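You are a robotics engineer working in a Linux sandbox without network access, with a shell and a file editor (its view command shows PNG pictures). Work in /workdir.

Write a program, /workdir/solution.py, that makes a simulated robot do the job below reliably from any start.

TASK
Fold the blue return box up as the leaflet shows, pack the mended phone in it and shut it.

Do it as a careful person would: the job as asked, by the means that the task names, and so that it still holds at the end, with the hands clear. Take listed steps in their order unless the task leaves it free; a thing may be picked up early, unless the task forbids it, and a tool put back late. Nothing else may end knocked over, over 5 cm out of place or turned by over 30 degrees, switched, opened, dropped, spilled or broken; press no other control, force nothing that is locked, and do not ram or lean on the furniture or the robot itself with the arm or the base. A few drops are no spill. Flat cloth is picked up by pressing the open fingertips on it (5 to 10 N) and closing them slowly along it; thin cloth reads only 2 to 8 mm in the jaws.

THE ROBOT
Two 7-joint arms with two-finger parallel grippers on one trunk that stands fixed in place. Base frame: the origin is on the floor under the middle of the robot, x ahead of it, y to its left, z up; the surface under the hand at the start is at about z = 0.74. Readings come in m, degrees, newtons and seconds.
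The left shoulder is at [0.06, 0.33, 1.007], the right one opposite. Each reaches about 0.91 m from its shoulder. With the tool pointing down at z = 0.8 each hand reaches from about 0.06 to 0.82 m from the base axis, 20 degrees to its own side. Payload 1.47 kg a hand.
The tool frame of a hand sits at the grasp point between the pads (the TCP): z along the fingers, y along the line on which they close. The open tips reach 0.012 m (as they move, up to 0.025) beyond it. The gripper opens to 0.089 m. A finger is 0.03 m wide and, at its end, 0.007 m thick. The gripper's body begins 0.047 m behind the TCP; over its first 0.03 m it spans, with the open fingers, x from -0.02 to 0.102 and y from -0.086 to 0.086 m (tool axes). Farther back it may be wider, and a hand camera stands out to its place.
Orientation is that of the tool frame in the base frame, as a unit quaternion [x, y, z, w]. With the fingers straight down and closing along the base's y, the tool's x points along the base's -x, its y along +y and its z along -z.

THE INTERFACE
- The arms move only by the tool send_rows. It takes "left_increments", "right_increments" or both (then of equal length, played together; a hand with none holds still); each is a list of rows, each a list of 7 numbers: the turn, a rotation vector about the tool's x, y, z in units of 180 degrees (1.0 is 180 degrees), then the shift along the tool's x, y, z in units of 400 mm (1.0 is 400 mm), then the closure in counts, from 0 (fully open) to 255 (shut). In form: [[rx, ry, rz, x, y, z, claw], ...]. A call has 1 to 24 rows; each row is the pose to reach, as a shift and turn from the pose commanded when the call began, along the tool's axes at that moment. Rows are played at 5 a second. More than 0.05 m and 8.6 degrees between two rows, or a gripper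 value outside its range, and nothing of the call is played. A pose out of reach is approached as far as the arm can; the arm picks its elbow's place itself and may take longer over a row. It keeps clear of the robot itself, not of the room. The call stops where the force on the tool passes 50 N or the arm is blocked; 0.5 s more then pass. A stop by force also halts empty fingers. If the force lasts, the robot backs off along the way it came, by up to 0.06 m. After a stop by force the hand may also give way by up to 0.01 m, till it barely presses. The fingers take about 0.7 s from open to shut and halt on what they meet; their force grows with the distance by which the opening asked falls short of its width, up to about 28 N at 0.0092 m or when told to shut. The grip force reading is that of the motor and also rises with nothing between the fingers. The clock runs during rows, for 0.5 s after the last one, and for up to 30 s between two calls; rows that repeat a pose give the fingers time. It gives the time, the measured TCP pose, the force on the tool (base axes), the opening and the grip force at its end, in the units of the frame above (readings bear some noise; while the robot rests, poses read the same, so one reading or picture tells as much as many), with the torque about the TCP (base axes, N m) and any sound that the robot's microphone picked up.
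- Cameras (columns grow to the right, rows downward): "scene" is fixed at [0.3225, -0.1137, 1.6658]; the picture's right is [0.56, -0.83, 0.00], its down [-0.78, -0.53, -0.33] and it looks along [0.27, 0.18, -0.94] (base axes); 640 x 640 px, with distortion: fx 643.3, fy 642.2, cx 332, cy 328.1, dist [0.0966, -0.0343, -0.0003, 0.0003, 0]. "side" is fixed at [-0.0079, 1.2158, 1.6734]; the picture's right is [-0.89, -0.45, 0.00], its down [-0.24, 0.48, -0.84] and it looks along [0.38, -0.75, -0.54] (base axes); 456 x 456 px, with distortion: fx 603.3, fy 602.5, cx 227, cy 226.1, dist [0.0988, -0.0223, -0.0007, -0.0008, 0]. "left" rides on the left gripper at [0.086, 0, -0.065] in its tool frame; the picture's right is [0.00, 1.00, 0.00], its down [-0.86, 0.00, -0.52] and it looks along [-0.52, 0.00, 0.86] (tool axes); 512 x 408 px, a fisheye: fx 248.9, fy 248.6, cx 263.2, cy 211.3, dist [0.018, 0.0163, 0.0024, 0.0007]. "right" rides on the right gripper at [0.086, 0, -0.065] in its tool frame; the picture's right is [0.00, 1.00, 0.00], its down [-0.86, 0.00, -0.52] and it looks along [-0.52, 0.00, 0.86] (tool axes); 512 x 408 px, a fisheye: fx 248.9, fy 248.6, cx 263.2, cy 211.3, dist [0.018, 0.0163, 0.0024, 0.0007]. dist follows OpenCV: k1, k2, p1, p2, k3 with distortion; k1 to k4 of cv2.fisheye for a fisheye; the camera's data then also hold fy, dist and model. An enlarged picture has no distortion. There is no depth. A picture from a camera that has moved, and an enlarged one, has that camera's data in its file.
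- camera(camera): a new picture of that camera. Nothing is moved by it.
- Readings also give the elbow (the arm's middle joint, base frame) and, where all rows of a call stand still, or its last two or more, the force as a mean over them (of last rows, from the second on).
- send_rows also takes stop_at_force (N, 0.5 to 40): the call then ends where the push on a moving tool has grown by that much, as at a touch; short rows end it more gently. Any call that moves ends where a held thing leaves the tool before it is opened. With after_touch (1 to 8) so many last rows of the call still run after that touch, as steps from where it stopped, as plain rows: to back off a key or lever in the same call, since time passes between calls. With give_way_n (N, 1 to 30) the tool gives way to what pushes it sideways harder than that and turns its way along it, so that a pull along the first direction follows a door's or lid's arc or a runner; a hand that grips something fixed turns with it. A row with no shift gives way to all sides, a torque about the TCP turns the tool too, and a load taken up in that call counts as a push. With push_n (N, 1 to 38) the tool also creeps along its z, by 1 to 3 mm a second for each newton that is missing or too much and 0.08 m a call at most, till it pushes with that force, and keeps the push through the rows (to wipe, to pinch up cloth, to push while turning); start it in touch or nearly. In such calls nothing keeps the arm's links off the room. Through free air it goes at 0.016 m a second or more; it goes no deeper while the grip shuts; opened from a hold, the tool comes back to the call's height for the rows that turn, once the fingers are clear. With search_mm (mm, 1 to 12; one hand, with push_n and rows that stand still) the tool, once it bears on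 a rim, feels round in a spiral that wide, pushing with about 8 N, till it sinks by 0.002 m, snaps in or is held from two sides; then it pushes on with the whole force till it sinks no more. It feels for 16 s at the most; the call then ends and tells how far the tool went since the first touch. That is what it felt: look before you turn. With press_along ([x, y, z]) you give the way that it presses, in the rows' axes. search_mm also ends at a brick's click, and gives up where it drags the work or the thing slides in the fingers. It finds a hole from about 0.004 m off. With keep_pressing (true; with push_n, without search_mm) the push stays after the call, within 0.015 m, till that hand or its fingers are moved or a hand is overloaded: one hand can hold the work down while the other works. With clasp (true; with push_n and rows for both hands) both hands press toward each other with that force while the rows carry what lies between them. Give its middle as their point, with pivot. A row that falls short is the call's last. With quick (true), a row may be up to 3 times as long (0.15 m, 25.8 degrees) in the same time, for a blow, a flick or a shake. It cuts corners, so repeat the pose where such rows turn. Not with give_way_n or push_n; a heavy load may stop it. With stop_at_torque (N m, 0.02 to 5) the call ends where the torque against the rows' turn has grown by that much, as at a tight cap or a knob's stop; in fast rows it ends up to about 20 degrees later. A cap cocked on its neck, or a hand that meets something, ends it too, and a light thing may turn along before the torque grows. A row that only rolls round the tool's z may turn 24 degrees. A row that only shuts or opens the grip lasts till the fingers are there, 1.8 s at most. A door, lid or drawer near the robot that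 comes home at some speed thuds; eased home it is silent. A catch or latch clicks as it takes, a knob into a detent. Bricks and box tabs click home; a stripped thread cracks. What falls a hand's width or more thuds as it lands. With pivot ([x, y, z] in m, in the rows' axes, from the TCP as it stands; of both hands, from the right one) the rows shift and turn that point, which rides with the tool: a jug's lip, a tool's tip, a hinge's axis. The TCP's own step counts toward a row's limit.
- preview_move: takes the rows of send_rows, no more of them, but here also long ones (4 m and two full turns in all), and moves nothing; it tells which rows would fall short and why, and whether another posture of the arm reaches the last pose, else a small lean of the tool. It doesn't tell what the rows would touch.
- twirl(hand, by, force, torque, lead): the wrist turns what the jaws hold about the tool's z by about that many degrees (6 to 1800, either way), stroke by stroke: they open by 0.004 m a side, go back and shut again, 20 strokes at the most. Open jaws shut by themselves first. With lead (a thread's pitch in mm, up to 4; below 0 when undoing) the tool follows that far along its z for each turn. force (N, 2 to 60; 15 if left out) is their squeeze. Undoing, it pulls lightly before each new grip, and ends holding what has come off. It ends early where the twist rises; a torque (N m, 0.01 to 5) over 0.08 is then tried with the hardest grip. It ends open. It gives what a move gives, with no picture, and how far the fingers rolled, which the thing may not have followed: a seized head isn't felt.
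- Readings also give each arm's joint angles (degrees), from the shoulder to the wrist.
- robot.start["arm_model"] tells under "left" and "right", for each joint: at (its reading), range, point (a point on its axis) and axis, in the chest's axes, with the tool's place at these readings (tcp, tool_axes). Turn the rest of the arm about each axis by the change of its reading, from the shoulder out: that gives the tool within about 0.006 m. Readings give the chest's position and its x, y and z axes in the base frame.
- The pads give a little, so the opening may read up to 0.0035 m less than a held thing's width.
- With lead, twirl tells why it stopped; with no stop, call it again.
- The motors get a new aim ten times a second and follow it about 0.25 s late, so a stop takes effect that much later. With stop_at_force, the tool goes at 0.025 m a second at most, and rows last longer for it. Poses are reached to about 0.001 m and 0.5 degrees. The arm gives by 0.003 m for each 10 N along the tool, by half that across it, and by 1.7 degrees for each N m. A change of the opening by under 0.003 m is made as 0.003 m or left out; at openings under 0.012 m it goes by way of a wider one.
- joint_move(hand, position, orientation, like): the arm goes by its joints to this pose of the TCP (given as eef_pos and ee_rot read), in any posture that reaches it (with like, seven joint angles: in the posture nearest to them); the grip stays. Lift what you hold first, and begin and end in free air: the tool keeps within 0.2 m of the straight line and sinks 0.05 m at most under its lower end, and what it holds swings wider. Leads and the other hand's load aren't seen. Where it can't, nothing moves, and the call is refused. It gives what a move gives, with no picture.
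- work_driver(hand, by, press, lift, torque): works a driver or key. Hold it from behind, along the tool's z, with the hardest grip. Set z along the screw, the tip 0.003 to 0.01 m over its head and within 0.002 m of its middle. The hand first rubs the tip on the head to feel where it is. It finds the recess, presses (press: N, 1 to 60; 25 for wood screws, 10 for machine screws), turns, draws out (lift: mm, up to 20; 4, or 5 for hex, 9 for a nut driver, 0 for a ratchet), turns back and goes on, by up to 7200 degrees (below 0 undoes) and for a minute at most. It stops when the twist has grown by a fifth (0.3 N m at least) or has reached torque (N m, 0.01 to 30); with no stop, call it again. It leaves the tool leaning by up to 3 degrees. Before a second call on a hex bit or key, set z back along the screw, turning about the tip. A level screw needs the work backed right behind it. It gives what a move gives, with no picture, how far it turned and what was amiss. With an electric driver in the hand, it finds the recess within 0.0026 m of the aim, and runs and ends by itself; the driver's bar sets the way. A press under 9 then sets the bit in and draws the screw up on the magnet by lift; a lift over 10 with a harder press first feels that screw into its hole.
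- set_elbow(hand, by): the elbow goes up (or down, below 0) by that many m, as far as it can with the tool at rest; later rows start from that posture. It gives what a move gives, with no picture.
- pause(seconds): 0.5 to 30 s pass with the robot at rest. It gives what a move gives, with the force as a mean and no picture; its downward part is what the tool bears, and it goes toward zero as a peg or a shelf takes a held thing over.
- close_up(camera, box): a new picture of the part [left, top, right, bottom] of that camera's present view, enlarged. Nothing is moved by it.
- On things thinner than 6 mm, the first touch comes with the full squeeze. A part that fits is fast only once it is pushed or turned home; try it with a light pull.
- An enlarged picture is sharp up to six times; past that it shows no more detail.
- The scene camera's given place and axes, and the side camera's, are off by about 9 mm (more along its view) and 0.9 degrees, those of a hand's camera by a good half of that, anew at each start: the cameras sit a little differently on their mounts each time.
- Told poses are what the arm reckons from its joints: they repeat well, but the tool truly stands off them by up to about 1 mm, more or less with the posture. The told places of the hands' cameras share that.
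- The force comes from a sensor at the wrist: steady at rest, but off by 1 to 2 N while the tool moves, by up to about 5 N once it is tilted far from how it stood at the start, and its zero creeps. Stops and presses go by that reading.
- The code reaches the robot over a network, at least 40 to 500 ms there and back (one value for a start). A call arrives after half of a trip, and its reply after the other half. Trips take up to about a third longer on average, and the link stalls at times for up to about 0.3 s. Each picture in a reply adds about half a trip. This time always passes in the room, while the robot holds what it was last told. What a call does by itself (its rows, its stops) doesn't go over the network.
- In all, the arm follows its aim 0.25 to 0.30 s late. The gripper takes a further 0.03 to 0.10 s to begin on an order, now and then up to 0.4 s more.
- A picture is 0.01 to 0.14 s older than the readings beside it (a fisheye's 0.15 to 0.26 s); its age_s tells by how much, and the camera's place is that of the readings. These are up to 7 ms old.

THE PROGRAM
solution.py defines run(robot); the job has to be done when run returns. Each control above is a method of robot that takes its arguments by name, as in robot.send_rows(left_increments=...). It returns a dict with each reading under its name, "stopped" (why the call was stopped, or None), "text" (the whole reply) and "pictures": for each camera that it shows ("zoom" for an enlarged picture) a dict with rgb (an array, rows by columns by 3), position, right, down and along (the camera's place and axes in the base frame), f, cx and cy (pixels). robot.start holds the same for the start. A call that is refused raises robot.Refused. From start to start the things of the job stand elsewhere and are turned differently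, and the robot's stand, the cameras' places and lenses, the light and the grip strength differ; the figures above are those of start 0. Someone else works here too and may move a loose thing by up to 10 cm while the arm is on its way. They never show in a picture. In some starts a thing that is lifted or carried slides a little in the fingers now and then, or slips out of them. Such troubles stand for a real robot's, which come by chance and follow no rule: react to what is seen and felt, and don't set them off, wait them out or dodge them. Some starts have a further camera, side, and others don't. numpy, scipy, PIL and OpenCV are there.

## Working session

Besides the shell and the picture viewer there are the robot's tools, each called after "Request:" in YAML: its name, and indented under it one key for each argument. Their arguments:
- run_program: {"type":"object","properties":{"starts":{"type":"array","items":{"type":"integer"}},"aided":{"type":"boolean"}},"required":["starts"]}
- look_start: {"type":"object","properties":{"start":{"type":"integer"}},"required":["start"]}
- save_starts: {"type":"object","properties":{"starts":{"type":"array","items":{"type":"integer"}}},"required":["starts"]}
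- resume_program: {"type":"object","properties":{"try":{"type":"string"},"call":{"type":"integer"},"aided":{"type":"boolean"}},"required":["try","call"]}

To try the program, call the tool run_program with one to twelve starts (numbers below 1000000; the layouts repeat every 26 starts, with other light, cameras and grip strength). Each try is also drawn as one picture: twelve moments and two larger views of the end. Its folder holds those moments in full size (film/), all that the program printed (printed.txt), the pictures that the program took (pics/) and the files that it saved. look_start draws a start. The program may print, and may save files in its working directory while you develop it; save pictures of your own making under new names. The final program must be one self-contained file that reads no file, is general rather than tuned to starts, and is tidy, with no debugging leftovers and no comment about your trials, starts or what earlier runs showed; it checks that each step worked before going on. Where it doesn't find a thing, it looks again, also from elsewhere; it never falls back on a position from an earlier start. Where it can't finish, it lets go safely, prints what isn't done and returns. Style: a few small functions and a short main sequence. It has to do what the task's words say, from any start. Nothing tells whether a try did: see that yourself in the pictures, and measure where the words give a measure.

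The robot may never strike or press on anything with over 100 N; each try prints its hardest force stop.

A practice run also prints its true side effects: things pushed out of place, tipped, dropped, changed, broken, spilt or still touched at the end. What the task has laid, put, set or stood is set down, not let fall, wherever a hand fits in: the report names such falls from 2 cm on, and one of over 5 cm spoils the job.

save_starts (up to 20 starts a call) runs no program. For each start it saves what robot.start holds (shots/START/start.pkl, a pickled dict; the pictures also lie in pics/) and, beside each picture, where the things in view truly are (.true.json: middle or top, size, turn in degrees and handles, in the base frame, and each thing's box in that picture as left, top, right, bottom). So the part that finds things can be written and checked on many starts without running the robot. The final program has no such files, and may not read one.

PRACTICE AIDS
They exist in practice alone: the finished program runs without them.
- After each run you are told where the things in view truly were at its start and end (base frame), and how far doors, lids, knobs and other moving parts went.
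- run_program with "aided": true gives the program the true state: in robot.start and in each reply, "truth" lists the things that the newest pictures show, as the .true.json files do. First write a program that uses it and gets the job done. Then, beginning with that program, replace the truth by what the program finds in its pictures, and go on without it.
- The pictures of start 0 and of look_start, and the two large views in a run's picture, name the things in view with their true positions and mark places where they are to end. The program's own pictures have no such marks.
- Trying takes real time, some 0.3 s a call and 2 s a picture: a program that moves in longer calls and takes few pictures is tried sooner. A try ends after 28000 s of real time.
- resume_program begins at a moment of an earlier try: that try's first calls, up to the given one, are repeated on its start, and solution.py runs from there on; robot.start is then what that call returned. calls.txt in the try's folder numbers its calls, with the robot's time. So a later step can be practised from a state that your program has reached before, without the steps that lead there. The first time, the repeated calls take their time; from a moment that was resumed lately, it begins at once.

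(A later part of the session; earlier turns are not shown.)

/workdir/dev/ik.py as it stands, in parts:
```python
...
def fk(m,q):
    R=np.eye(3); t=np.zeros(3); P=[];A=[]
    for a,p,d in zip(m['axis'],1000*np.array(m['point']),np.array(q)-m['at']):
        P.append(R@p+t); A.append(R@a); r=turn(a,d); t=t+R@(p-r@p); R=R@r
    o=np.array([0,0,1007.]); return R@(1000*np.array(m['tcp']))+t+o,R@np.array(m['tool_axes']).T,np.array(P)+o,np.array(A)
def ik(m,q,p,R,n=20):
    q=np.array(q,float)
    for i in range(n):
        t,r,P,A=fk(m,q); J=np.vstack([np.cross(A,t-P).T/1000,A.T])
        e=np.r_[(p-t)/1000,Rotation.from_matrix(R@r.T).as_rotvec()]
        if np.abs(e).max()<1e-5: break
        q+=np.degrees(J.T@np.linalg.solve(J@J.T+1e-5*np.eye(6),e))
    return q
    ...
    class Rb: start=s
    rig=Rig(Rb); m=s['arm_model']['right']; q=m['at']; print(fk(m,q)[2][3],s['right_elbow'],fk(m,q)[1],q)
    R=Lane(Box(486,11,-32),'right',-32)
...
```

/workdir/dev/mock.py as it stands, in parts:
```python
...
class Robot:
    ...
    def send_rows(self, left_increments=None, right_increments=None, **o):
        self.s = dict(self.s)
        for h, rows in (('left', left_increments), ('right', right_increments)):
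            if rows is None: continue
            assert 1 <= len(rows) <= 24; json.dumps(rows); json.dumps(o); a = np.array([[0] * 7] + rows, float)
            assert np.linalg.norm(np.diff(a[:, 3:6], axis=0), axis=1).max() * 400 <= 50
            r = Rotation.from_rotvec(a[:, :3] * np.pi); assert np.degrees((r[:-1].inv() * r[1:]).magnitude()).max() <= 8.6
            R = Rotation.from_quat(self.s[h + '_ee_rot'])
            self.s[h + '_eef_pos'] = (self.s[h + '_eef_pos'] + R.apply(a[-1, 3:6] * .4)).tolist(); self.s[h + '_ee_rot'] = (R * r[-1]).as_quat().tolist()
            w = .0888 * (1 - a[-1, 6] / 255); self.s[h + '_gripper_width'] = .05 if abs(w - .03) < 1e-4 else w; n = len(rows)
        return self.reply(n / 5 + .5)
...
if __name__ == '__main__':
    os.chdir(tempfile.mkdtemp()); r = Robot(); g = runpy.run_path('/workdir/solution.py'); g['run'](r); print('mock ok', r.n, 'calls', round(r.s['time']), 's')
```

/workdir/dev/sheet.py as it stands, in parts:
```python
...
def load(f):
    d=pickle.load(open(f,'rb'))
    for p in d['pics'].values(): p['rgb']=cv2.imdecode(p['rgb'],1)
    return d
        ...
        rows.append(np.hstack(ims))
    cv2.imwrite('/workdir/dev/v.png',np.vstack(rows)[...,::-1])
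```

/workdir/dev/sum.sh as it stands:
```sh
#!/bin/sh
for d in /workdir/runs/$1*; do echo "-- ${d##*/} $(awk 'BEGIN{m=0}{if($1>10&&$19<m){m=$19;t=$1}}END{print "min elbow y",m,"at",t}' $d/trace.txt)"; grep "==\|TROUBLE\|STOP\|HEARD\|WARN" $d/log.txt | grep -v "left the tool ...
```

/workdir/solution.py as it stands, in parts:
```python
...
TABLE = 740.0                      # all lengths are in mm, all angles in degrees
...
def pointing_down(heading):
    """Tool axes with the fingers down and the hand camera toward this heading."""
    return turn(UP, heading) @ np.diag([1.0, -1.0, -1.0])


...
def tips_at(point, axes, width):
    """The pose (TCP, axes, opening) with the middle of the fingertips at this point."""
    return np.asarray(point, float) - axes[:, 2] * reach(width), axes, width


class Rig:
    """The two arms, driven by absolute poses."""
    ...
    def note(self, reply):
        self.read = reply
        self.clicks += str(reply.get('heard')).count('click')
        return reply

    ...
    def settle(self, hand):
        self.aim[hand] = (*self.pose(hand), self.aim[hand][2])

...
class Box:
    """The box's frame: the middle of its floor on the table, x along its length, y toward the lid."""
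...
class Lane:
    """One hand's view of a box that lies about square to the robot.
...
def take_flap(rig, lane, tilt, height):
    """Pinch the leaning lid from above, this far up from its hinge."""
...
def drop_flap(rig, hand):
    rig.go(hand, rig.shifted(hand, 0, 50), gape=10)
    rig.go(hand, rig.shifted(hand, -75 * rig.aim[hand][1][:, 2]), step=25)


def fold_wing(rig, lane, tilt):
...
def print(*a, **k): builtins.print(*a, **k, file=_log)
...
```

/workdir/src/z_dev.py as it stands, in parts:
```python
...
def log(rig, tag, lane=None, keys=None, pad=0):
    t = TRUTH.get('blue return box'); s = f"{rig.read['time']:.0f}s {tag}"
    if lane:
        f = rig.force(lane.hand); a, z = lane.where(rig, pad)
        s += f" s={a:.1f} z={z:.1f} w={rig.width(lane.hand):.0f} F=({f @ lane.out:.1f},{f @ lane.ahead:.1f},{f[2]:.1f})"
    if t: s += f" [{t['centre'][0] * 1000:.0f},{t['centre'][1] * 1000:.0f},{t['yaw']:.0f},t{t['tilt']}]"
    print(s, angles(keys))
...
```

Request:
run_program:
  starts: [22,18,5,2]
  aided: true

```text
start 22: the program ran to its end; ended at 720 s after 408 calls; force stops 0; side effects: none; picture: runs/079_start22/film.png
truly, at the start (base frame, m): blue return box middle [0.564, 0.123, 0.741], turned 18.0 degrees; mended phone middle [0.773, -0.12, 0.748], turned 179.0 degrees; blue return box inside top [0.563, 0.127, 0.743], turned 18.0 degrees; blue return box lid middle [0.515, 0.275, 0.741], turned to -0.0 degrees (shut 90.0, open 0.0); blue return box left lid wing middle [0.415, 0.244, 0.741], turned to 0.0 degrees (shut 90.0, open 0.0); blue return box back wall middle [0.539, 0.2, 0.741], turned to -0.0 degrees (shut 90.0, open 0.0); blue return box tuck flap middle [0.491, 0.346, 0.741], turned to -0.0 degrees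 (shut 90.0, open 0.0); blue return box left back ear middle [0.426, 0.161, 0.741], turned to 0.0 degrees (shut 90.0, open 0.0); blue return box right lid wing middle [0.613, 0.309, 0.741], turned to 0.0 degrees (shut 90.0, open 0.0); blue return box left outer wall middle [0.448, 0.085, 0.741], turned to -0.0 degrees (shut 90.0, open 0.0); blue return box left wall top middle [0.422, 0.077, 0.741], turned to -0.0 degrees (shut 90.0, open 0.0); blue return box right back ear middle [0.653, 0.236, 0.741], turned to 0.0 degrees (shut 90.0, open 0.0); blue return box left inner wall middle [0.397, 0.068, 0.741], turned to -0.0 degrees (shut 90.0, open 0.0); blue return box right outer wall middle [0.681, 0.162, 0.741], turned to -0.0 degrees (shut 90.0, open 0.0); blue return box front wall middle [0.59, 0.047, 0.741], turned to 0.0 degrees (shut 90.0, open 0.0); blue return box left front ear middle [0.476, 0.011, 0.741], turned to -0.0 degrees (shut 90.0, open 0.0)
truly, at the end (base frame, m): blue return box middle [0.501, 0.006, 0.741], turned -2.0 degrees; mended phone middle [0.503, 0.006, 0.751], turned 89.0 degrees; blue return box inside top [0.501, 0.01, 0.743], turned -2.0 degrees; blue return box lid middle [0.501, 0.007, 0.787], turned to 91.2 degrees (shut 90.0, open 0.0); blue return box left wall top middle [0.405, 0.009, 0.79], turned to 88.9 degrees (shut 90.0, open 0.0); blue return box front wall middle [0.499, -0.051, 0.765], turned to 89.3 degrees (shut 90.0, open 0.0); blue return box tuck flap middle [0.499, -0.048, 0.764], turned to 88.2 degrees (shut 90.0, open 0.0); blue return box left lid wing middle [0.413, 0.008, 0.77], turned to 88.6 degrees (shut 90.0, open 0.0); blue return box left front ear middle [0.404, -0.023, 0.765], turned to 89.5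 degrees (shut 90.0, open 0.0); blue return box left inner wall middle [0.409, 0.009, 0.766], turned to 90.3 degrees (shut 90.0, open 0.0); blue return box left outer wall middle [0.402, 0.009, 0.766], turned to 89.4 degrees (shut 90.0, open 0.0); blue return box left back ear middle [0.406, 0.041, 0.764], turned to 89.5 degrees (shut 90.0, open 0.0); blue return box right wall top middle [0.596, 0.003, 0.79], turned to 82.2 degrees (shut 90.0, open 0.0); blue return box back wall middle [0.502, 0.062, 0.766], turned to 91.2 degrees (shut 90.0, open 0.0); blue return box right lid wing middle [0.588, 0.003, 0.77], turned to 88.7 degrees (shut 90.0, open 0.0); blue return box right front ear middle [0.595, -0.029, 0.765], turned to 89.5 degrees (shut 90.0, open 0.0)
truly, parts that move: blue return box lid turns from 90 (shut) to 0 (open) degrees: -0 at the start, -65.4 to 91.2 on the way, 91.2 at the end; blue return box left lid wing turns from 90 (shut) to 0 (open) degrees: 0 at the start, 0 to 146.7 on the way, 88.6 at the end; blue return box back wall turns from 90 (shut) to 0 (open) degrees: -0 at the start, -0.1 to 134.7 on the way, 91.2 at the end; blue return box tuck flap turns from 90 (shut) to 0 (open) degrees: -0 at the start, -0.5 to 105.2 on the way, 88.2 at the end; blue return box left back ear turns from 90 (shut) to 0 (open) degrees: 0 at the start, -1 to 146.9 on the way, 89.5 at the end; blue return box right lid wing turns from 90 (shut) to 0 (open) degrees: 0 at the start, 0 to 140.9 on the way, 88.7 at the end; blue return box left outer wall turns from 90 (shut) to 0 (open) degrees: -0 at the start, -0.1 to 90.8 on the way, 89.4 at the end; blue return box left wall top turns from 90 (shut) to 0 (open) degrees: -0 at the start, -0 to 98 on the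 way, 88.9 at the end

start 18: the program ran to its end; ended at 857 s after 437 calls; force stops 1, the hardest at 50 N; side effects: none; picture: runs/079_start18/film.png
truly, at the start (base frame, m): blue return box middle [0.489, -0.018, 0.741], turned 134.0 degrees; mended phone middle [0.581, -0.238, 0.748], turned 122.0 degrees; blue return box inside top [0.486, -0.021, 0.743], turned 134.0 degrees; blue return box tuck flap middle [0.319, -0.18, 0.741], turned to -0.0 degrees (shut 90.0, open 0.0); blue return box lid middle [0.373, -0.128, 0.741], turned to -0.0 degrees (shut 90.0, open 0.0); blue return box left lid wing middle [0.444, -0.205, 0.741], turned to 0.0 degrees (shut 90.0, open 0.0); blue return box right wall top middle [0.385, 0.09, 0.741], turned to 0.0 degrees (shut 90.0, open 0.0); blue return box right inner wall middle [0.367, 0.11, 0.741], turned to 0.0 degrees (shut 90.0, open 0.0); blue return box right outer wall middle [0.404, 0.07, 0.741], turned to 0.0 degrees (shut 90.0, open 0.0); blue return box right lid wing middle [0.3, -0.054, 0.741], turned to 0.0 degrees (shut 90.0, open 0.0); blue return box right back ear middle [0.349, 0.013, 0.741], turned to 0.0 degrees (shut 90.0, open 0.0); blue return box right front ear middle [0.464, 0.123, 0.741], turned to -0.0 degrees (shut 90.0, open 0.0); blue return box back wall middle [0.43, -0.074, 0.741], turned to -0.0 degrees (shut 90.0, open 0.0); blue return box left back ear middle [0.514, -0.159, 0.741], turned to 0.0 degrees (shut 90.0, open 0.0); blue return box front wall middle [0.547, 0.037, 0.741], turned to 0.0 degrees (shut 90.0, open 0.0); blue return box left outer wall middle [0.573, -0.107, 0.741], turned to -0.0 degrees (shut 90.0, open 0.0)
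truly, at the end (base frame, m): blue return box middle [0.467, 0.001, 0.741], turned -2.0 degrees; mended phone middle [0.467, 0.004, 0.751], turned 88.0 degrees; blue return box inside top [0.467, 0.005, 0.743], turned -2.0 degrees; blue return box lid middle [0.467, 0.002, 0.787], turned to 91.3 degrees (shut 90.0, open 0.0); blue return box left wall top middle [0.372, 0.005, 0.79], turned to 84.6 degrees (shut 90.0, open 0.0); blue return box front wall middle [0.465, -0.055, 0.765], turned to 89.3 degrees (shut 90.0, open 0.0); blue return box tuck flap middle [0.465, -0.052, 0.764], turned to 88.1 degrees (shut 90.0, open 0.0); blue return box left lid wing middle [0.38, 0.004, 0.77], turned to 88.6 degrees (shut 90.0, open 0.0); blue return box left front ear middle [0.371, -0.027, 0.765], turned to 89.5 degrees (shut 90.0, open 0.0); blue return box left inner wall middle [0.376, 0.005, 0.767], turned to 94.5 degrees (shut 90.0, open 0.0); blue return box left outer wall middle [0.368, 0.005, 0.766], turned to 89.4 degrees (shut 90.0, open 0.0); blue return box left back ear middle [0.373, 0.036, 0.764], turned to 89.5 degrees (shut 90.0, open 0.0); blue return box back wall middle [0.469, 0.057, 0.766], turned to 91.1 degrees (shut 90.0, open 0.0); blue return box right wall top middle [0.562, -0.002, 0.789], turned to 92.3 degrees (shut 90.0, open 0.0); blue return box right lid wing middle [0.554, -0.002, 0.77], turned to 88.6 degrees (shut 90.0, open 0.0); blue return box right front ear middle [0.561, -0.034, 0.765], turned to 89.5 degrees (shut 90.0, open 0.0)
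truly, parts that move: blue return box tuck flap turns from 90 (shut) to 0 (open) degrees: -0 at the start, -0.3 to 109.7 on the way, 88.1 at the end; blue return box lid turns from 90 (shut) to 0 (open) degrees: -0 at the start, -64.7 to 91.3 on the way, 91.3 at the end; blue return box left lid wing turns from 90 (shut) to 0 (open) degrees: 0 at the start, 0 to 143.5 on the way, 88.6 at the end; blue return box right wall top turns from 90 (shut) to 0 (open) degrees: 0 at the start, 0 to 98.6 on the way, 92.3 at the end; blue return box right inner wall turns from 90 (shut) to 0 (open) degrees: 0 at the start, 0 to 109.4 on the way, 86.8 at the end; blue return box right outer wall turns from 90 (shut) to 0 (open) degrees: 0 at the start, 0 to 90.7 on the way, 89.4 at the end; blue return box right lid wing turns from 90 (shut) to 0 (open) degrees: 0 at the start, 0 to 143.5 on the way, 88.6 at the end; blue return box right back ear turns from 90 (shut) to 0 (open) degrees: 0 at the start, -4.5 to 144.9 on the way, 89.5 at the end

start 5: the program ran to its end; ended at 652 s after 412 calls; force stops 1, the hardest at 50 N; side effects: pressed on wallx- with the arm or base; picture: runs/079_start5/film.png
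truly, at the start (base frame, m): blue return box middle [0.392, -0.018, 0.741], turned -40.0 degrees; mended phone middle [0.392, -0.277, 0.748], turned -53.0 degrees; blue return box inside top [0.395, -0.015, 0.743], turned -40.0 degrees; blue return box lid middle [0.495, 0.103, 0.741], turned to -0.0 degrees (shut 90.0, open 0.0); blue return box back wall middle [0.444, 0.043, 0.741], turned to -0.0 degrees (shut 90.0, open 0.0); blue return box left lid wing middle [0.417, 0.172, 0.741], turned to 0.0 degrees (shut 90.0, open 0.0); blue return box left back ear middle [0.352, 0.119, 0.741], turned to 0.0 degrees (shut 90.0, open 0.0); blue return box tuck flap middle [0.544, 0.16, 0.741], turned to -0.0 degrees (shut 90.0, open 0.0); blue return box right lid wing middle [0.576, 0.037, 0.741], turned to 0.0 degrees (shut 90.0, open 0.0); blue return box right back ear middle [0.534, -0.036, 0.741], turned to 0.0 degrees (shut 90.0, open 0.0); blue return box left outer wall middle [0.299, 0.061, 0.741], turned to -0.0 degrees (shut 90.0, open 0.0); blue return box left wall top middle [0.278, 0.079, 0.741], turned to 0.0 degrees (shut 90.0, open 0.0); blue return box right outer wall middle [0.485, -0.098, 0.741], turned to 0.0 degrees (shut 90.0, open 0.0); blue return box left inner wall middle [0.257, 0.096, 0.741], turned to 0.0 degrees (shut 90.0, open 0.0); blue return box front wall middle [0.34, -0.08, 0.741], turned to 0.0 degrees (shut 90.0, open 0.0); blue return box right wall top middle [0.506, -0.116, 0.741], turned to 0.0 degrees (shut 90.0, open 0.0)
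truly, at the end (base frame, m): blue return box middle [0.431, 0.001, 0.741], turned -1.0 degrees; mended phone middle [0.428, 0.004, 0.751], turned -91.0 degrees; blue return box inside top [0.431, 0.005, 0.743], turned -1.0 degrees; blue return box lid middle [0.431, 0.002, 0.787], turned to 91.1 degrees (shut 90.0, open 0.0); blue return box left wall top middle [0.335, 0.003, 0.79], turned to 88.0 degrees (shut 90.0, open 0.0); blue return box front wall middle [0.43, -0.056, 0.765], turned to 89.2 degrees (shut 90.0, open 0.0); blue return box tuck flap middle [0.43, -0.053, 0.764], turned to 88.3 degrees (shut 90.0, open 0.0); blue return box left lid wing middle [0.343, 0.002, 0.77], turned to 88.6 degrees (shut 90.0, open 0.0); blue return box left front ear middle [0.335, -0.03, 0.765], turned to 89.5 degrees (shut 90.0, open 0.0); blue return box left inner wall middle [0.339, 0.003, 0.766], turned to 91.1 degrees (shut 90.0, open 0.0); blue return box left outer wall middle [0.332, 0.003, 0.766], turned to 89.4 degrees (shut 90.0, open 0.0); blue return box left back ear middle [0.336, 0.034, 0.764], turned to 89.5 degrees (shut 90.0, open 0.0); blue return box back wall middle [0.432, 0.057, 0.766], turned to 91.3 degrees (shut 90.0, open 0.0); blue return box right wall top middle [0.526, -0.001, 0.79], turned to 90.3 degrees (shut 90.0, open 0.0); blue return box right lid wing middle [0.518, -0.001, 0.77], turned to 88.6 degrees (shut 90.0, open 0.0); blue return box right front ear middle [0.525, -0.033, 0.765], turned to 89.5 degrees (shut 90.0, open 0.0)
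truly, parts that move: blue return box lid turns from 90 (shut) to 0 (open) degrees: -0 at the start, -64.6 to 91.1 on the way, 91.1 at the end; blue return box back wall turns from 90 (shut) to 0 (open) degrees: -0 at the start, -0.1 to 138.4 on the way, 91.3 at the end; blue return box left lid wing turns from 90 (shut) to 0 (open) degrees: 0 at the start, 0 to 147.9 on the way, 88.6 at the end; blue return box left back ear turns from 90 (shut) to 0 (open) degrees: 0 at the start, -8 to 145.8 on the way, 89.5 at the end; blue return box tuck flap turns from 90 (shut) to 0 (open) degrees: -0 at the start, -0.4 to 103.9 on the way, 88.3 at the end; blue return box right lid wing turns from 90 (shut) to 0 (open) degrees: 0 at the start, 0 to 145.6 on the way, 88.6 at the end; blue return box right back ear turns from 90 (shut) to 0 (open) degrees: 0 at the start, -8 to 146 on the way, 89.5 at the end; blue return box left outer wall turns from 90 (shut) to 0 (open) degrees: -0 at the start, -0 to 90.8 on the way, 89.4 at the end

start 2: the program ran to its end; ended at 692 s after 450 calls; force stops 1, the hardest at 50 N; side effects: none; picture: runs/079_start2/film.png
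truly, at the start (base frame, m): blue return box middle [0.541, 0.148, 0.741], turned -156.0 degrees; mended phone middle [0.435, -0.172, 0.748], turned 141.0 degrees; blue return box inside top [0.543, 0.144, 0.743], turned -156.0 degrees; blue return box right lid wing middle [0.513, -0.042, 0.741], turned to 0.0 degrees (shut 90.0, open 0.0); blue return box right back ear middle [0.465, 0.026, 0.741], turned to 0.0 degrees (shut 90.0, open 0.0); blue return box tuck flap middle [0.638, -0.066, 0.741], turned to -0.0 degrees (shut 90.0, open 0.0); blue return box lid middle [0.607, 0.002, 0.741], turned to -0.0 degrees (shut 90.0, open 0.0); blue return box right inner wall middle [0.38, 0.075, 0.741], turned to 0.0 degrees (shut 90.0, open 0.0); blue return box right front ear middle [0.4, 0.171, 0.741], turned to -0.0 degrees (shut 90.0, open 0.0); blue return box right wall top middle [0.405, 0.086, 0.741], turned to 0.0 degrees (shut 90.0, open 0.0); blue return box right outer wall middle [0.43, 0.097, 0.741], turned to 0.0 degrees (shut 90.0, open 0.0); blue return box front wall middle [0.508, 0.221, 0.741], turned to 0.0 degrees (shut 90.0, open 0.0); blue return box back wall middle [0.575, 0.074, 0.741], turned to -0.0 degrees (shut 90.0, open 0.0); blue return box left front ear middle [0.618, 0.269, 0.741], turned to -0.0 degrees (shut 90.0, open 0.0); blue return box left lid wing middle [0.703, 0.044, 0.741], turned to 0.0 degrees (shut 90.0, open 0.0); blue return box left outer wall middle [0.653, 0.198, 0.741], turned to 0.0 degrees (shut 90.0, open 0.0)
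truly, at the end (base frame, m): blue return box middle [0.501, -0.003, 0.741], turned 0.0 degrees; mended phone middle [0.5, -0.004, 0.751], turned 91.0 degrees; blue return box inside top [0.501, 0.001, 0.743], turned 0.0 degrees; blue return box lid middle [0.501, -0.003, 0.787], turned to 91.1 degrees (shut 90.0, open 0.0); blue return box left wall top middle [0.405, -0.004, 0.79], turned to 87.1 degrees (shut 90.0, open 0.0); blue return box front wall middle [0.501, -0.06, 0.765], turned to 89.2 degrees (shut 90.0, open 0.0); blue return box tuck flap middle [0.501, -0.057, 0.764], turned to 88.4 degrees (shut 90.0, open 0.0); blue return box left lid wing middle [0.413, -0.004, 0.77], turned to 88.6 degrees (shut 90.0, open 0.0); blue return box left front ear middle [0.406, -0.036, 0.765], turned to 89.5 degrees (shut 90.0, open 0.0); blue return box left inner wall middle [0.409, -0.004, 0.766], turned to 92.0 degrees (shut 90.0, open 0.0); blue return box left outer wall middle [0.402, -0.004, 0.766], turned to 89.4 degrees (shut 90.0, open 0.0); blue return box left back ear middle [0.405, 0.027, 0.764], turned to 89.5 degrees (shut 90.0, open 0.0); blue return box back wall middle [0.5, 0.053, 0.766], turned to 91.3 degrees (shut 90.0, open 0.0); blue return box right wall top middle [0.596, -0.003, 0.789], turned to 92.0 degrees (shut 90.0, open 0.0); blue return box right lid wing middle [0.588, -0.003, 0.77], turned to 88.6 degrees (shut 90.0, open 0.0); blue return box right front ear middle [0.596, -0.035, 0.765], turned to 89.5 degrees (shut 90.0, open 0.0)
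truly, parts that move: blue return box right lid wing turns from 90 (shut) to 0 (open) degrees: 0 at the start, 0 to 148.8 on the way, 88.6 at the end; blue return box right back ear turns from 90 (shut) to 0 (open) degrees: 0 at the start, -8.1 to 145.7 on the way, 89.5 at the end; blue return box tuck flap turns from 90 (shut) to 0 (open) degrees: -0 at the start, -0.6 to 105.9 on the way, 88.4 at the end; blue return box lid turns from 90 (shut) to 0 (open) degrees: -0 at the start, -64.7 to 91.1 on the way, 91.1 at the end; blue return box right inner wall turns from 90 (shut) to 0 (open) degrees: 0 at the start, 0 to 110.6 on the way, 87.2 at the end; blue return box right front ear turns from 90 (shut) to 0 (open) degrees: -0 at the start, -41.6 to 144.4 on the way, 89.5 at the end; blue return box right wall top turns from 90 (shut) to 0 (open) degrees: 0 at the start, 0 to 99.1 on the way, 92 at the end; blue return box right outer wall turns from 90 (shut) to 0 (open) degrees: 0 at the start, 0 to 90.6 on the way, 89.4 at the end
```

```bash
cd /workdir; dev/sum.sh 079
```

```text
-- 079_start18 min elbow y -371 at 663
== 0 58s ;== 1 90s ; STOP stopped in row 21 (right hand): the force on the tool passed its limit at 50 N ; the command [0.5, 0.4, 0.7] [0.1, -0.1, 1.8];== 2 180s ;== 3 269s fw=87 lfe=-13;== 4 343s fw=87 bw=77 l=-21;== 5 355s fw=90 bw=74; HEARD 'click, click'; HEARD 'click, click';== 6 600s fw=89 bw=90 lfe=90 lbe=90 low=89 lwt=85 liw=94 rfe=90 rbe=90 row=89 rwt=92 riw=87; STOP stopped in row 7 (right hand): the arm was blocked (forearm on something outside);== 7 729s l=-37 tf=55 llw=85 rlw=85;== 8 780s l=-37 tf=55;== 9 808s l=4 tf=42 llw=85 rlw=85;== 10 853s fw=89 l=91 tf=88 llw=89 rlw=89;
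-- 079_start2 min elbow y -366 at 357
== 0 40s ;== 1 61s ; STOP stopped in row 15 (right hand): the force on the tool passed its limit at 50 N ; the command [-0.6, 1.0, 2.0] [-1.0, -1.4, 3.7];== 2 143s ;== 3 214s fw=89 lfe=-21;== 4 272s fw=85 bw=78 l=-21;== 5 281s fw=89 bw=77; HEARD 'click, click'; HEARD 'click, click';== 6 483s fw=89 bw=90 lfe=90 lbe=90 low=89 lwt=88 liw=92 rfe=90 rbe=90 row=89 rwt=92 riw=87;== 7 595s l=-37 tf=54 llw=88 rlw=88;== 8 630s l=-36 tf=54;== 9 652s l=4 tf=48 llw=88 rlw=88;== 10 691s fw=89 l=91 tf=88 llw=89 rlw=89;
-- 079_start22 min elbow y -370 at 353
== 0 49s ;== 1 79s ;== 2 116s ;== 3 195s fw=88 lfe=-13;== 4 258s fw=88 bw=76 l=-20;== 5 269s fw=90 bw=73; HEARD 'click, click'; HEARD 'click, click';== 6 490s fw=89 bw=89 lfe=90 lbe=90 low=89 lwt=90 liw=90 rfe=90 rbe=90 row=89 rwt=82 riw=97;== 7 608s l=-38 tf=52 llw=87 rlw=84;== 8 649s l=-37 tf=52;== 9 674s l=4 tf=48 llw=87 rlw=84;== 10 718s fw=89 l=91 tf=88 llw=89 rlw=89;
-- 079_start5 min elbow y -379 at 476
== 0 41s ; STOP stopped in row 6 (right hand): the held thing left the too;== 1 61s ; STOP stopped in row 18 (right hand): the force on the tool passed its limit at 50 N ; the command [0.5, 1.2, 2.0] [-0.7, -0.1, 2.1];== 2 98s ;== 3 169s fw=91 lfe=-26;== 4 223s fw=86 bw=78 l=-22;== 5 233s fw=90 bw=75; HEARD 'click, click'; HEARD 'click, click';== 6 437s fw=89 bw=90 lfe=90 lbe=90 low=89 lwt=89 liw=90 rfe=90 rbe=90 row=89 rwt=90 riw=89; STOP stopped in row 7 (right hand): the arm was blocked (forearm on something outside);== 7 551s l=-37 tf=54 llw=88 rlw=87;== 8 587s l=-36 tf=54;== 9 610s l=4 tf=41 llw=88 rlw=86;== 10 651s fw=89 l=91 tf=88 llw=89 rlw=89;
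```

```bash
cd /workdir; grep -B2 -A2 "forearm" runs/079_start5/log.txt | cut -c1-150; awk '$1>=436 && $1<=500 {print $1, "R",$15,$16,$17,"el",$18,$19,$20,"J",$21,$22,$23,$24,$25,$26,$27}' runs/079_start5/trace.txt | uniq -f1; grep -B1 -A1 "50 N" runs/079_start*/log.txt | cut -c1-130
```

```text
486s astride s=35.1 z=142.6 w=70 F=(0.5,0.3,0.7) [428,71,90,t0] l=-22 rlw=87
489s lid held 2.7 s=34.6 z=142.7 w=3 F=(0.7,0.0,0.5) [427,72,90,t0] l=-22 rlw=87
  STOP stopped in row 7 (right hand): the arm was blocked (forearm on something outside); the commanded pose is now the measured one
499s wing s=61.7 z=121.7 w=0 F=(1.5,0.6,0.2) [427,73,90,t1] l=-22 llw=148 rlw=87
513s off s=166.6 z=145.3 w=0 F=(-0.6,-0.4,0.0) [427,72,90,t0] l=-22 llw=88 rlw=87
437 R 430 -23 898 el 130 -283 1292 J 24 6 16 122 -3 52 42
438 R 450 -230 995 el 39 -324 1304 J 5 -14 8 127 2 67 12
439 R 450 -230 994 el 40 -324 1304 J 5 -14 8 127 2 67 13
443 R 318 -38 1022 el 16 -338 1301 J 30 -18 17 125 5 72 -46
445 R 328 30 898 el 31 -314 1303 J 26 -12 30 154 2 9 -39
449 R 326 28 903 el 25 -319 1302 J 27 -14 29 154 3 10 -40
455 R 326 28 904 el 25 -319 1302 J 27 -14 29 154 4 10 -40
458 R 325 28 903 el 24 -320 1302 J 27 -14 29 154 4 10 -40
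469 R 326 28 903 el 25 -320 1302 J 27 -14 29 154 4 10 -40
472 R 326 28 903 el 25 -319 1302 J 27 -14 29 154 4 10 -40
476 R 299 2 969 el -40 -379 1283 J 36 -31 21 155 11 26 -45
479 R 450 -229 995 el 39 -323 1304 J 4 -14 9 127 2 67 13
492 R 347 -130 979 el -23 -331 1293 J 13 -26 19 138 9 66 26
495 R 319 -118 902 el -76 -375 1268 J 23 -39 13 170 55 31 -15
499 R 372 -8 878 el 69 -315 1304 J 37 -7 7 150 113 22 -72
runs/079_start18/log.txt-137s stroke -60 [ 10.2 -10.3   0. ] F=2.9 3.2 [433,31,54,t0] 
runs/079_start18/log.txt:  STOP stopped in row 21 (right hand): the force on the tool passed its limit at 50 N (the readings are f
runs/079_start18/log.txt-151s stroke -60 [ 6.9 -9.   0. ] F=0.7 1.8 [418,17,23,t0] 
--
runs/079_start2/log.txt-105s stroke 60 [4.5 5.9 0. ] F=6.4 7.7 [461,19,-52,t0] 
runs/079_start2/log.txt:  STOP stopped in row 15 (right hand): the force on the tool passed its limit at 50 N (the readings are fr
runs/079_start2/log.txt-115s stroke 60 [4.5 4.8 0. ] F=2.0 3.7 [461,11,-37,t0] 
--
runs/079_start5/log.txt-69s stroke 0 [-62.3  38.3   0. ] F=6.7 6.5 [355,12,-38,t0] 
runs/079_start5/log.txt:  STOP stopped in row 18 (right hand): the force on the tool passed its limit at 50 N (the readings are fr
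runs/079_start5/log.txt-78s stroke 48 [-17.5   2.5   0. ] F=2.0 2.1 [361,1,-14,t0] 
```

```bash
cd /workdir; cat > dev/elbow.py <<'E'
"""Replays the right-hand moves of one stage with the min-norm IK and prints the elbow's extremes."""
import sys; sys.path.insert(0,'/workdir/dev')
import mock, pickle, numpy as np, runpy, os, tempfile
from scipy.spatial.transform import Rotation as Rot
import ik as I
class R2(mock.Robot):
    def __init__(s,n=5):
        super().__init__(n); s.m=s.start['arm_model']; s.q={h:np.array(s.m[h]['at'],float) for h in s.m}; s.rec=[]
    def send_rows(s,left_increments=None,right_increments=None,**o):
        for h,rows in (('left',left_increments),('right',right_increments)):
            if rows is None: continue
            R=Rot.from_quat(s.s[h+'_ee_rot']); p=np.array(s.s[h+'_eef_pos'])*1000
            for a in np.array(rows):
                s.q[h]=I.ik(s.m[h],s.q[h],p+R.apply(a[3:6]*400),(R*Rot.from_rotvec(a[:3]*np.pi)).as_matrix())
                t,r,P,A=I.fk(s.m[h],s.q[h]); s.rec.append((h,t,P[3],s.q[h].copy(),sys._getframe(3).f_code.co_name+':'+str(sys._getframe(3).f_lineno)))
        return super().send_rows(left_increments,right_increments,**o)
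    def joint_move(s,hand,position,orientation,like=None):
        s.q[hand]=I.ik(s.m[hand],like,np.array(position)*1000,Rot.from_quat(orientation).as_matrix()); return super().joint_move(hand,position,orientation,like)
    def report(s,tag):
        r=[x for x in s.rec if x[0]=='right']; s.rec=[]
        if not r: return
        x=min(r,key=lambda x:x[2][1]); print(tag,x[4],'tcp',x[1].round(),'elbow',x[2].round(),'J',x[3].round())
os.chdir(tempfile.mkdtemp()); G=runpy.run_path('/workdir/solution.py')
E
cat > dev/w9.py <<'E'
exec(open('/workdir/dev/elbow.py').read())
globals().update({k:v for k,v in G.items() if k not in('print','run')})
for x in (428,465,500):
    r=R2(); rig=Rig(r); box=Box(x,68,90)
    for like in ([5,-14,9,127,2,67,12],[-15,-17,26,127,8,68,6]):
        def pk():
            point, axes, _ = tips_at([450, -230, TABLE + 230], pointing_down(0), 0)
            rig.note(r.joint_move('right',(point/1000).tolist(),Rotation.from_matrix(axes).as_quat().tolist(),like)); rig.settle('right')
        pk(); take_flap(rig,Lane(box,'right'),22,100); r.report(f'{x} take'); drop_flap(rig,'right'); r.report('   drop')
        pk(); fold_wing(rig,Lane(box,'right'),22); r.report('   wing')
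E
python3 dev/w9.py
```

```text
428 take take_flap:570 tcp [296.   2. 977.] elbow [ -48. -382. 1279.] J [ 35. -33.  22. 155.  12.  27. -46.]
   drop drop_flap:579 tcp [299.  -1. 969.] elbow [ -45. -379. 1281.] J [ 35. -32.  22. 156.  12.  26. -47.]
   wing fold_wing:588 tcp [ 303. -111.  867.] elbow [  69. -500. 1251.] J [ 80. -42. -45. 169. 112.  -1. -88.]
428 take take_flap:570 tcp [296.   2. 977.] elbow [ -80. -356. 1268.] J [ 23. -36.  35. 154.  28.  30. -57.]
   drop drop_flap:579 tcp [299.  -1. 969.] elbow [ -77. -354. 1270.] J [ 22. -36.  35. 155.  28.  29. -59.]
   wing fold_wing:588 tcp [ 303. -111.  867.] elbow [ -38. -390. 1282.] J [ 33. -33.   3. 174. 101.  27. -65.]
465 take take_flap:570 tcp [333.   2. 977.] elbow [ -26. -363. 1290.] J [ 32. -27.  20. 151.  12.  25. -51.]
   drop drop_flap:579 tcp [336.  -1. 969.] elbow [ -23. -360. 1291.] J [ 32. -26.  20. 152.  12.  24. -52.]
   wing fold_wing:588 tcp [ 340. -111.  867.] elbow [  34. -419. 1290.] J [ 58. -27. -28. 167.  97.  18. -72.]
465 take take_flap:570 tcp [333.   2. 977.] elbow [ -53. -338. 1282.] J [ 19. -30.  34. 151.  26.  28. -61.]
   drop drop_flap:579 tcp [336.  -1. 969.] elbow [ -50. -335. 1284.] J [ 18. -29.  34. 151.  27.  26. -62.]
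   wing fold_wing:588 tcp [ 340. -111.  867.] elbow [  -4. -357. 1296.] J [ 25. -24.   3. 168.  99.  31. -69.]
500 take take_flap:570 tcp [368.   2. 977.] elbow [  -3. -346. 1298.] J [ 29. -22.  19. 148.  12.  24. -55.]
   drop drop_flap:579 tcp [371.  -1. 969.] elbow [  -0. -342. 1298.] J [ 28. -21.  20. 148.  13.  23. -56.]
   wing fold_wing:588 tcp [ 381. -114.  883.] elbow [  26. -369. 1300.] J [ 38. -20. -10. 160.  77.  23. -49.]
500 take take_flap:570 tcp [368.   2. 977.] elbow [ -26. -323. 1292.] J [ 15. -24.  33. 147.  25.  26. -64.]
   drop drop_flap:579 tcp [371.  -1. 969.] elbow [ -23. -319. 1293.] J [ 13. -24.  35. 147.  26.  25. -66.]
   wing fold_wing:588 tcp [ 381. -114.  883.] elbow [   9. -334. 1300.] J [ 16. -20.  11. 160.  82.  30. -51.]
```

```bash
cd /workdir; cat > dev/blk.py <<'E'
import sys; sys.path.insert(0,'/workdir/dev')
import ik as I, pickle, numpy as np, glob, re
np.set_printoptions(suppress=True,precision=2,linewidth=170)
for d in sorted(glob.glob('/workdir/runs/07[1-9]_*')):
    try: L=open(d+'/log.txt').read().split('\n'); T=np.loadtxt(d+'/trace.txt')
    except Exception: continue
    if 'forearm' not in '\n'.join(L): continue
    n=int(d.split('start')[1]); m=pickle.load(open(f'/workdir/shots/{n}/start.pkl','rb'))['arm_model']['right']
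    C=open(d+'/calls.txt').read().split('\n')
    ts=[float(c.split()[1]) for c in C if 'forearm' in c]
    if not ts: print(d,[c for c in C if len(c)>30][:2]); 
    for t in ts[:4]:
        q=T[np.argmin(abs(T[:,0]-t))][20:27]; tt,r,P,A=I.fk(m,q); print(d[-11:],t,'J',q,'P4',P[3].round(),'ax',A[3],'P5',P[4].round(),'P6',P[5].round())
E
python3 dev/blk.py; sed -n 250,256p runs/079_start5/calls.txt
```

```text
/workdir/runs/072_start5 []
/workdir/runs/075_start18 []
/workdir/runs/075_start2 []
/workdir/runs/075_start22 []
/workdir/runs/075_start5 []
/workdir/runs/079_start18 []
/workdir/runs/079_start5 []
250 344.4 s send_rows
251 347.3 s send_rows
252 348.4 s pause
253 348.5 s camera
254 348.6 s camera
255 348.7 s camera
256 351.8 s send_rows
```

```bash
cd /workdir; cat > dev/blk.py <<'E'
import sys; sys.path.insert(0,'/workdir/dev')
import ik as I, pickle, numpy as np, glob, re
np.set_printoptions(suppress=True,precision=2,linewidth=170)
def show(d,t):
    T=np.loadtxt(f'/workdir/runs/{d}/trace.txt'); n=int(d.split('start')[1]); m=pickle.load(open(f'/workdir/shots/{n}/start.pkl','rb'))['arm_model']['right']
    q=T[np.argmin(abs(T[:,0]-t))][20:27]; tt,r,P,A=I.fk(m,q); print(d,t,'J',q,'P4',P[3].round(),'ax',A[3],'P5',P[4].round(),'P6',P[5].round())
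for d,t in (('079_start5',495),('079_start5',476),('079_start18',663),('079_start2',357),('079_start22',353)): show(d,t)
E
python3 dev/blk.py; grep -B1 -A1 forearm runs/079_start18/log.txt | cut -c1-60; grep -B1 -A1 "blocked" runs/075_start22/log.txt | cut -c1-100 | head;  awk '{print $1, "R",$15,$16,$17,"el",$18,$19,$20,"J",$21,$22,$23,$24,$25,$26,$27}' runs/075_start18/trace.txt | uniq -f1 | head -20
```

```text
079_start5 495 J [ 23. -39.  13. 170.  55.  31. -15.] P4 [ -78. -376. 1267.] ax [-0.54  0.83 -0.14] P5 [ 193. -228. 1099.] P6 [ 193. -228. 1099.]
079_start5 476 J [ 36. -31.  21. 155.  11.  26. -45.] P4 [ -39. -379. 1283.] ax [-0.8   0.57 -0.18] P5 [ 170. -131. 1149.] P6 [ 170. -131. 1149.]
079_start18 663 J [ 26. -29.   3. 164.  51.  28. -17.] P4 [ -28. -370. 1289.] ax [-0.48  0.88 -0.03] P5 [ 235. -232. 1101.] P6 [ 235. -232. 1101.]
079_start2 357 J [-24.  24.  36. 132.  44.  32. -32.] P4 [ 217. -366. 1257.] ax [-0.16  0.96  0.24] P5 [ 433. -265. 1000.] P6 [ 433. -265. 1000.]
079_start22 353 J [-26.  24.  38. 133.  44.  30. -30.] P4 [ 215. -370. 1258.] ax [-0.16  0.95  0.25] P5 [ 429. -266.  999.] P6 [ 429. -266.  999.]
659s lid held 2.8 s=35.6 z=143.5 w=3 F=(0.5,-0.1,-0.1) [472,
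  STOP stopped in row 7 (right hand): the arm was blocked (f
668s wing s=62.4 z=122.1 w=0 F=(0.8,-0.3,-0.6) [472,61,88,t0
== 0 done 49s 
  STOP stopped in row 7 (right hand): the arm was blocked; the commanded pose is now the measured on
  STOP stopped in row 2 (right hand): the arm was blocked (forearm on something outside); the comman
TROUBLE the phone could not be picked up
0 R 322 -222 1045 el -77 -366 1269 J 16 -39 4 137 3 82 -161
8 R 450 -230 994 el 26 -234 1287 J -46 -24 53 126 21 71 -3
9 R 450 -230 994 el 26 -234 1287 J -46 -25 53 126 21 70 -3
15 R 450 -230 994 el 26 -234 1286 J -46 -25 53 126 21 71 -3
16 R 450 -230 994 el 26 -234 1287 J -46 -25 53 126 21 71 -3
39 R 456 -79 935 el 126 -315 1297 J -33 5 67 120 -6 59 -43
40 R 456 -79 935 el 125 -315 1297 J -33 5 67 120 -6 58 -43
46 R 456 -79 935 el 120 -309 1298 J -26 4 59 120 -4 58 35
47 R 456 -79 934 el 120 -309 1298 J -26 4 59 120 -4 58 35
52 R 456 -80 935 el 118 -306 1298 J -20 3 53 120 -3 58 114
54 R 456 -79 935 el 119 -307 1298 J -20 3 53 120 -3 58 114
59 R 450 -231 994 el 26 -231 1286 J -47 -25 54 126 21 71 -4
61 R 450 -230 994 el 27 -232 1286 J -47 -25 54 126 21 71 -4
68 R 450 -230 984 el 27 -232 1286 J -47 -25 54 128 21 69 -4
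71 R 540 -238 905 el 161 -365 1285 J -44 14 58 118 -15 56 0
76 R 548 -240 880 el 180 -366 1277 J -35 17 49 117 -17 53 -0
80 R 564 -238 834 el 210 -367 1262 J -26 23 39 117 -21 47 -2
83 R 563 -238 924 el 170 -350 1283 J -29 14 43 112 -12 59 -8
84 R 565 -238 924 el 171 -351 1282 J -29 14 43 111 -12 59 -8
89 R 565 -238 924 el 172 -352 1282 J -29 14 43 111 -11 59 -9
```

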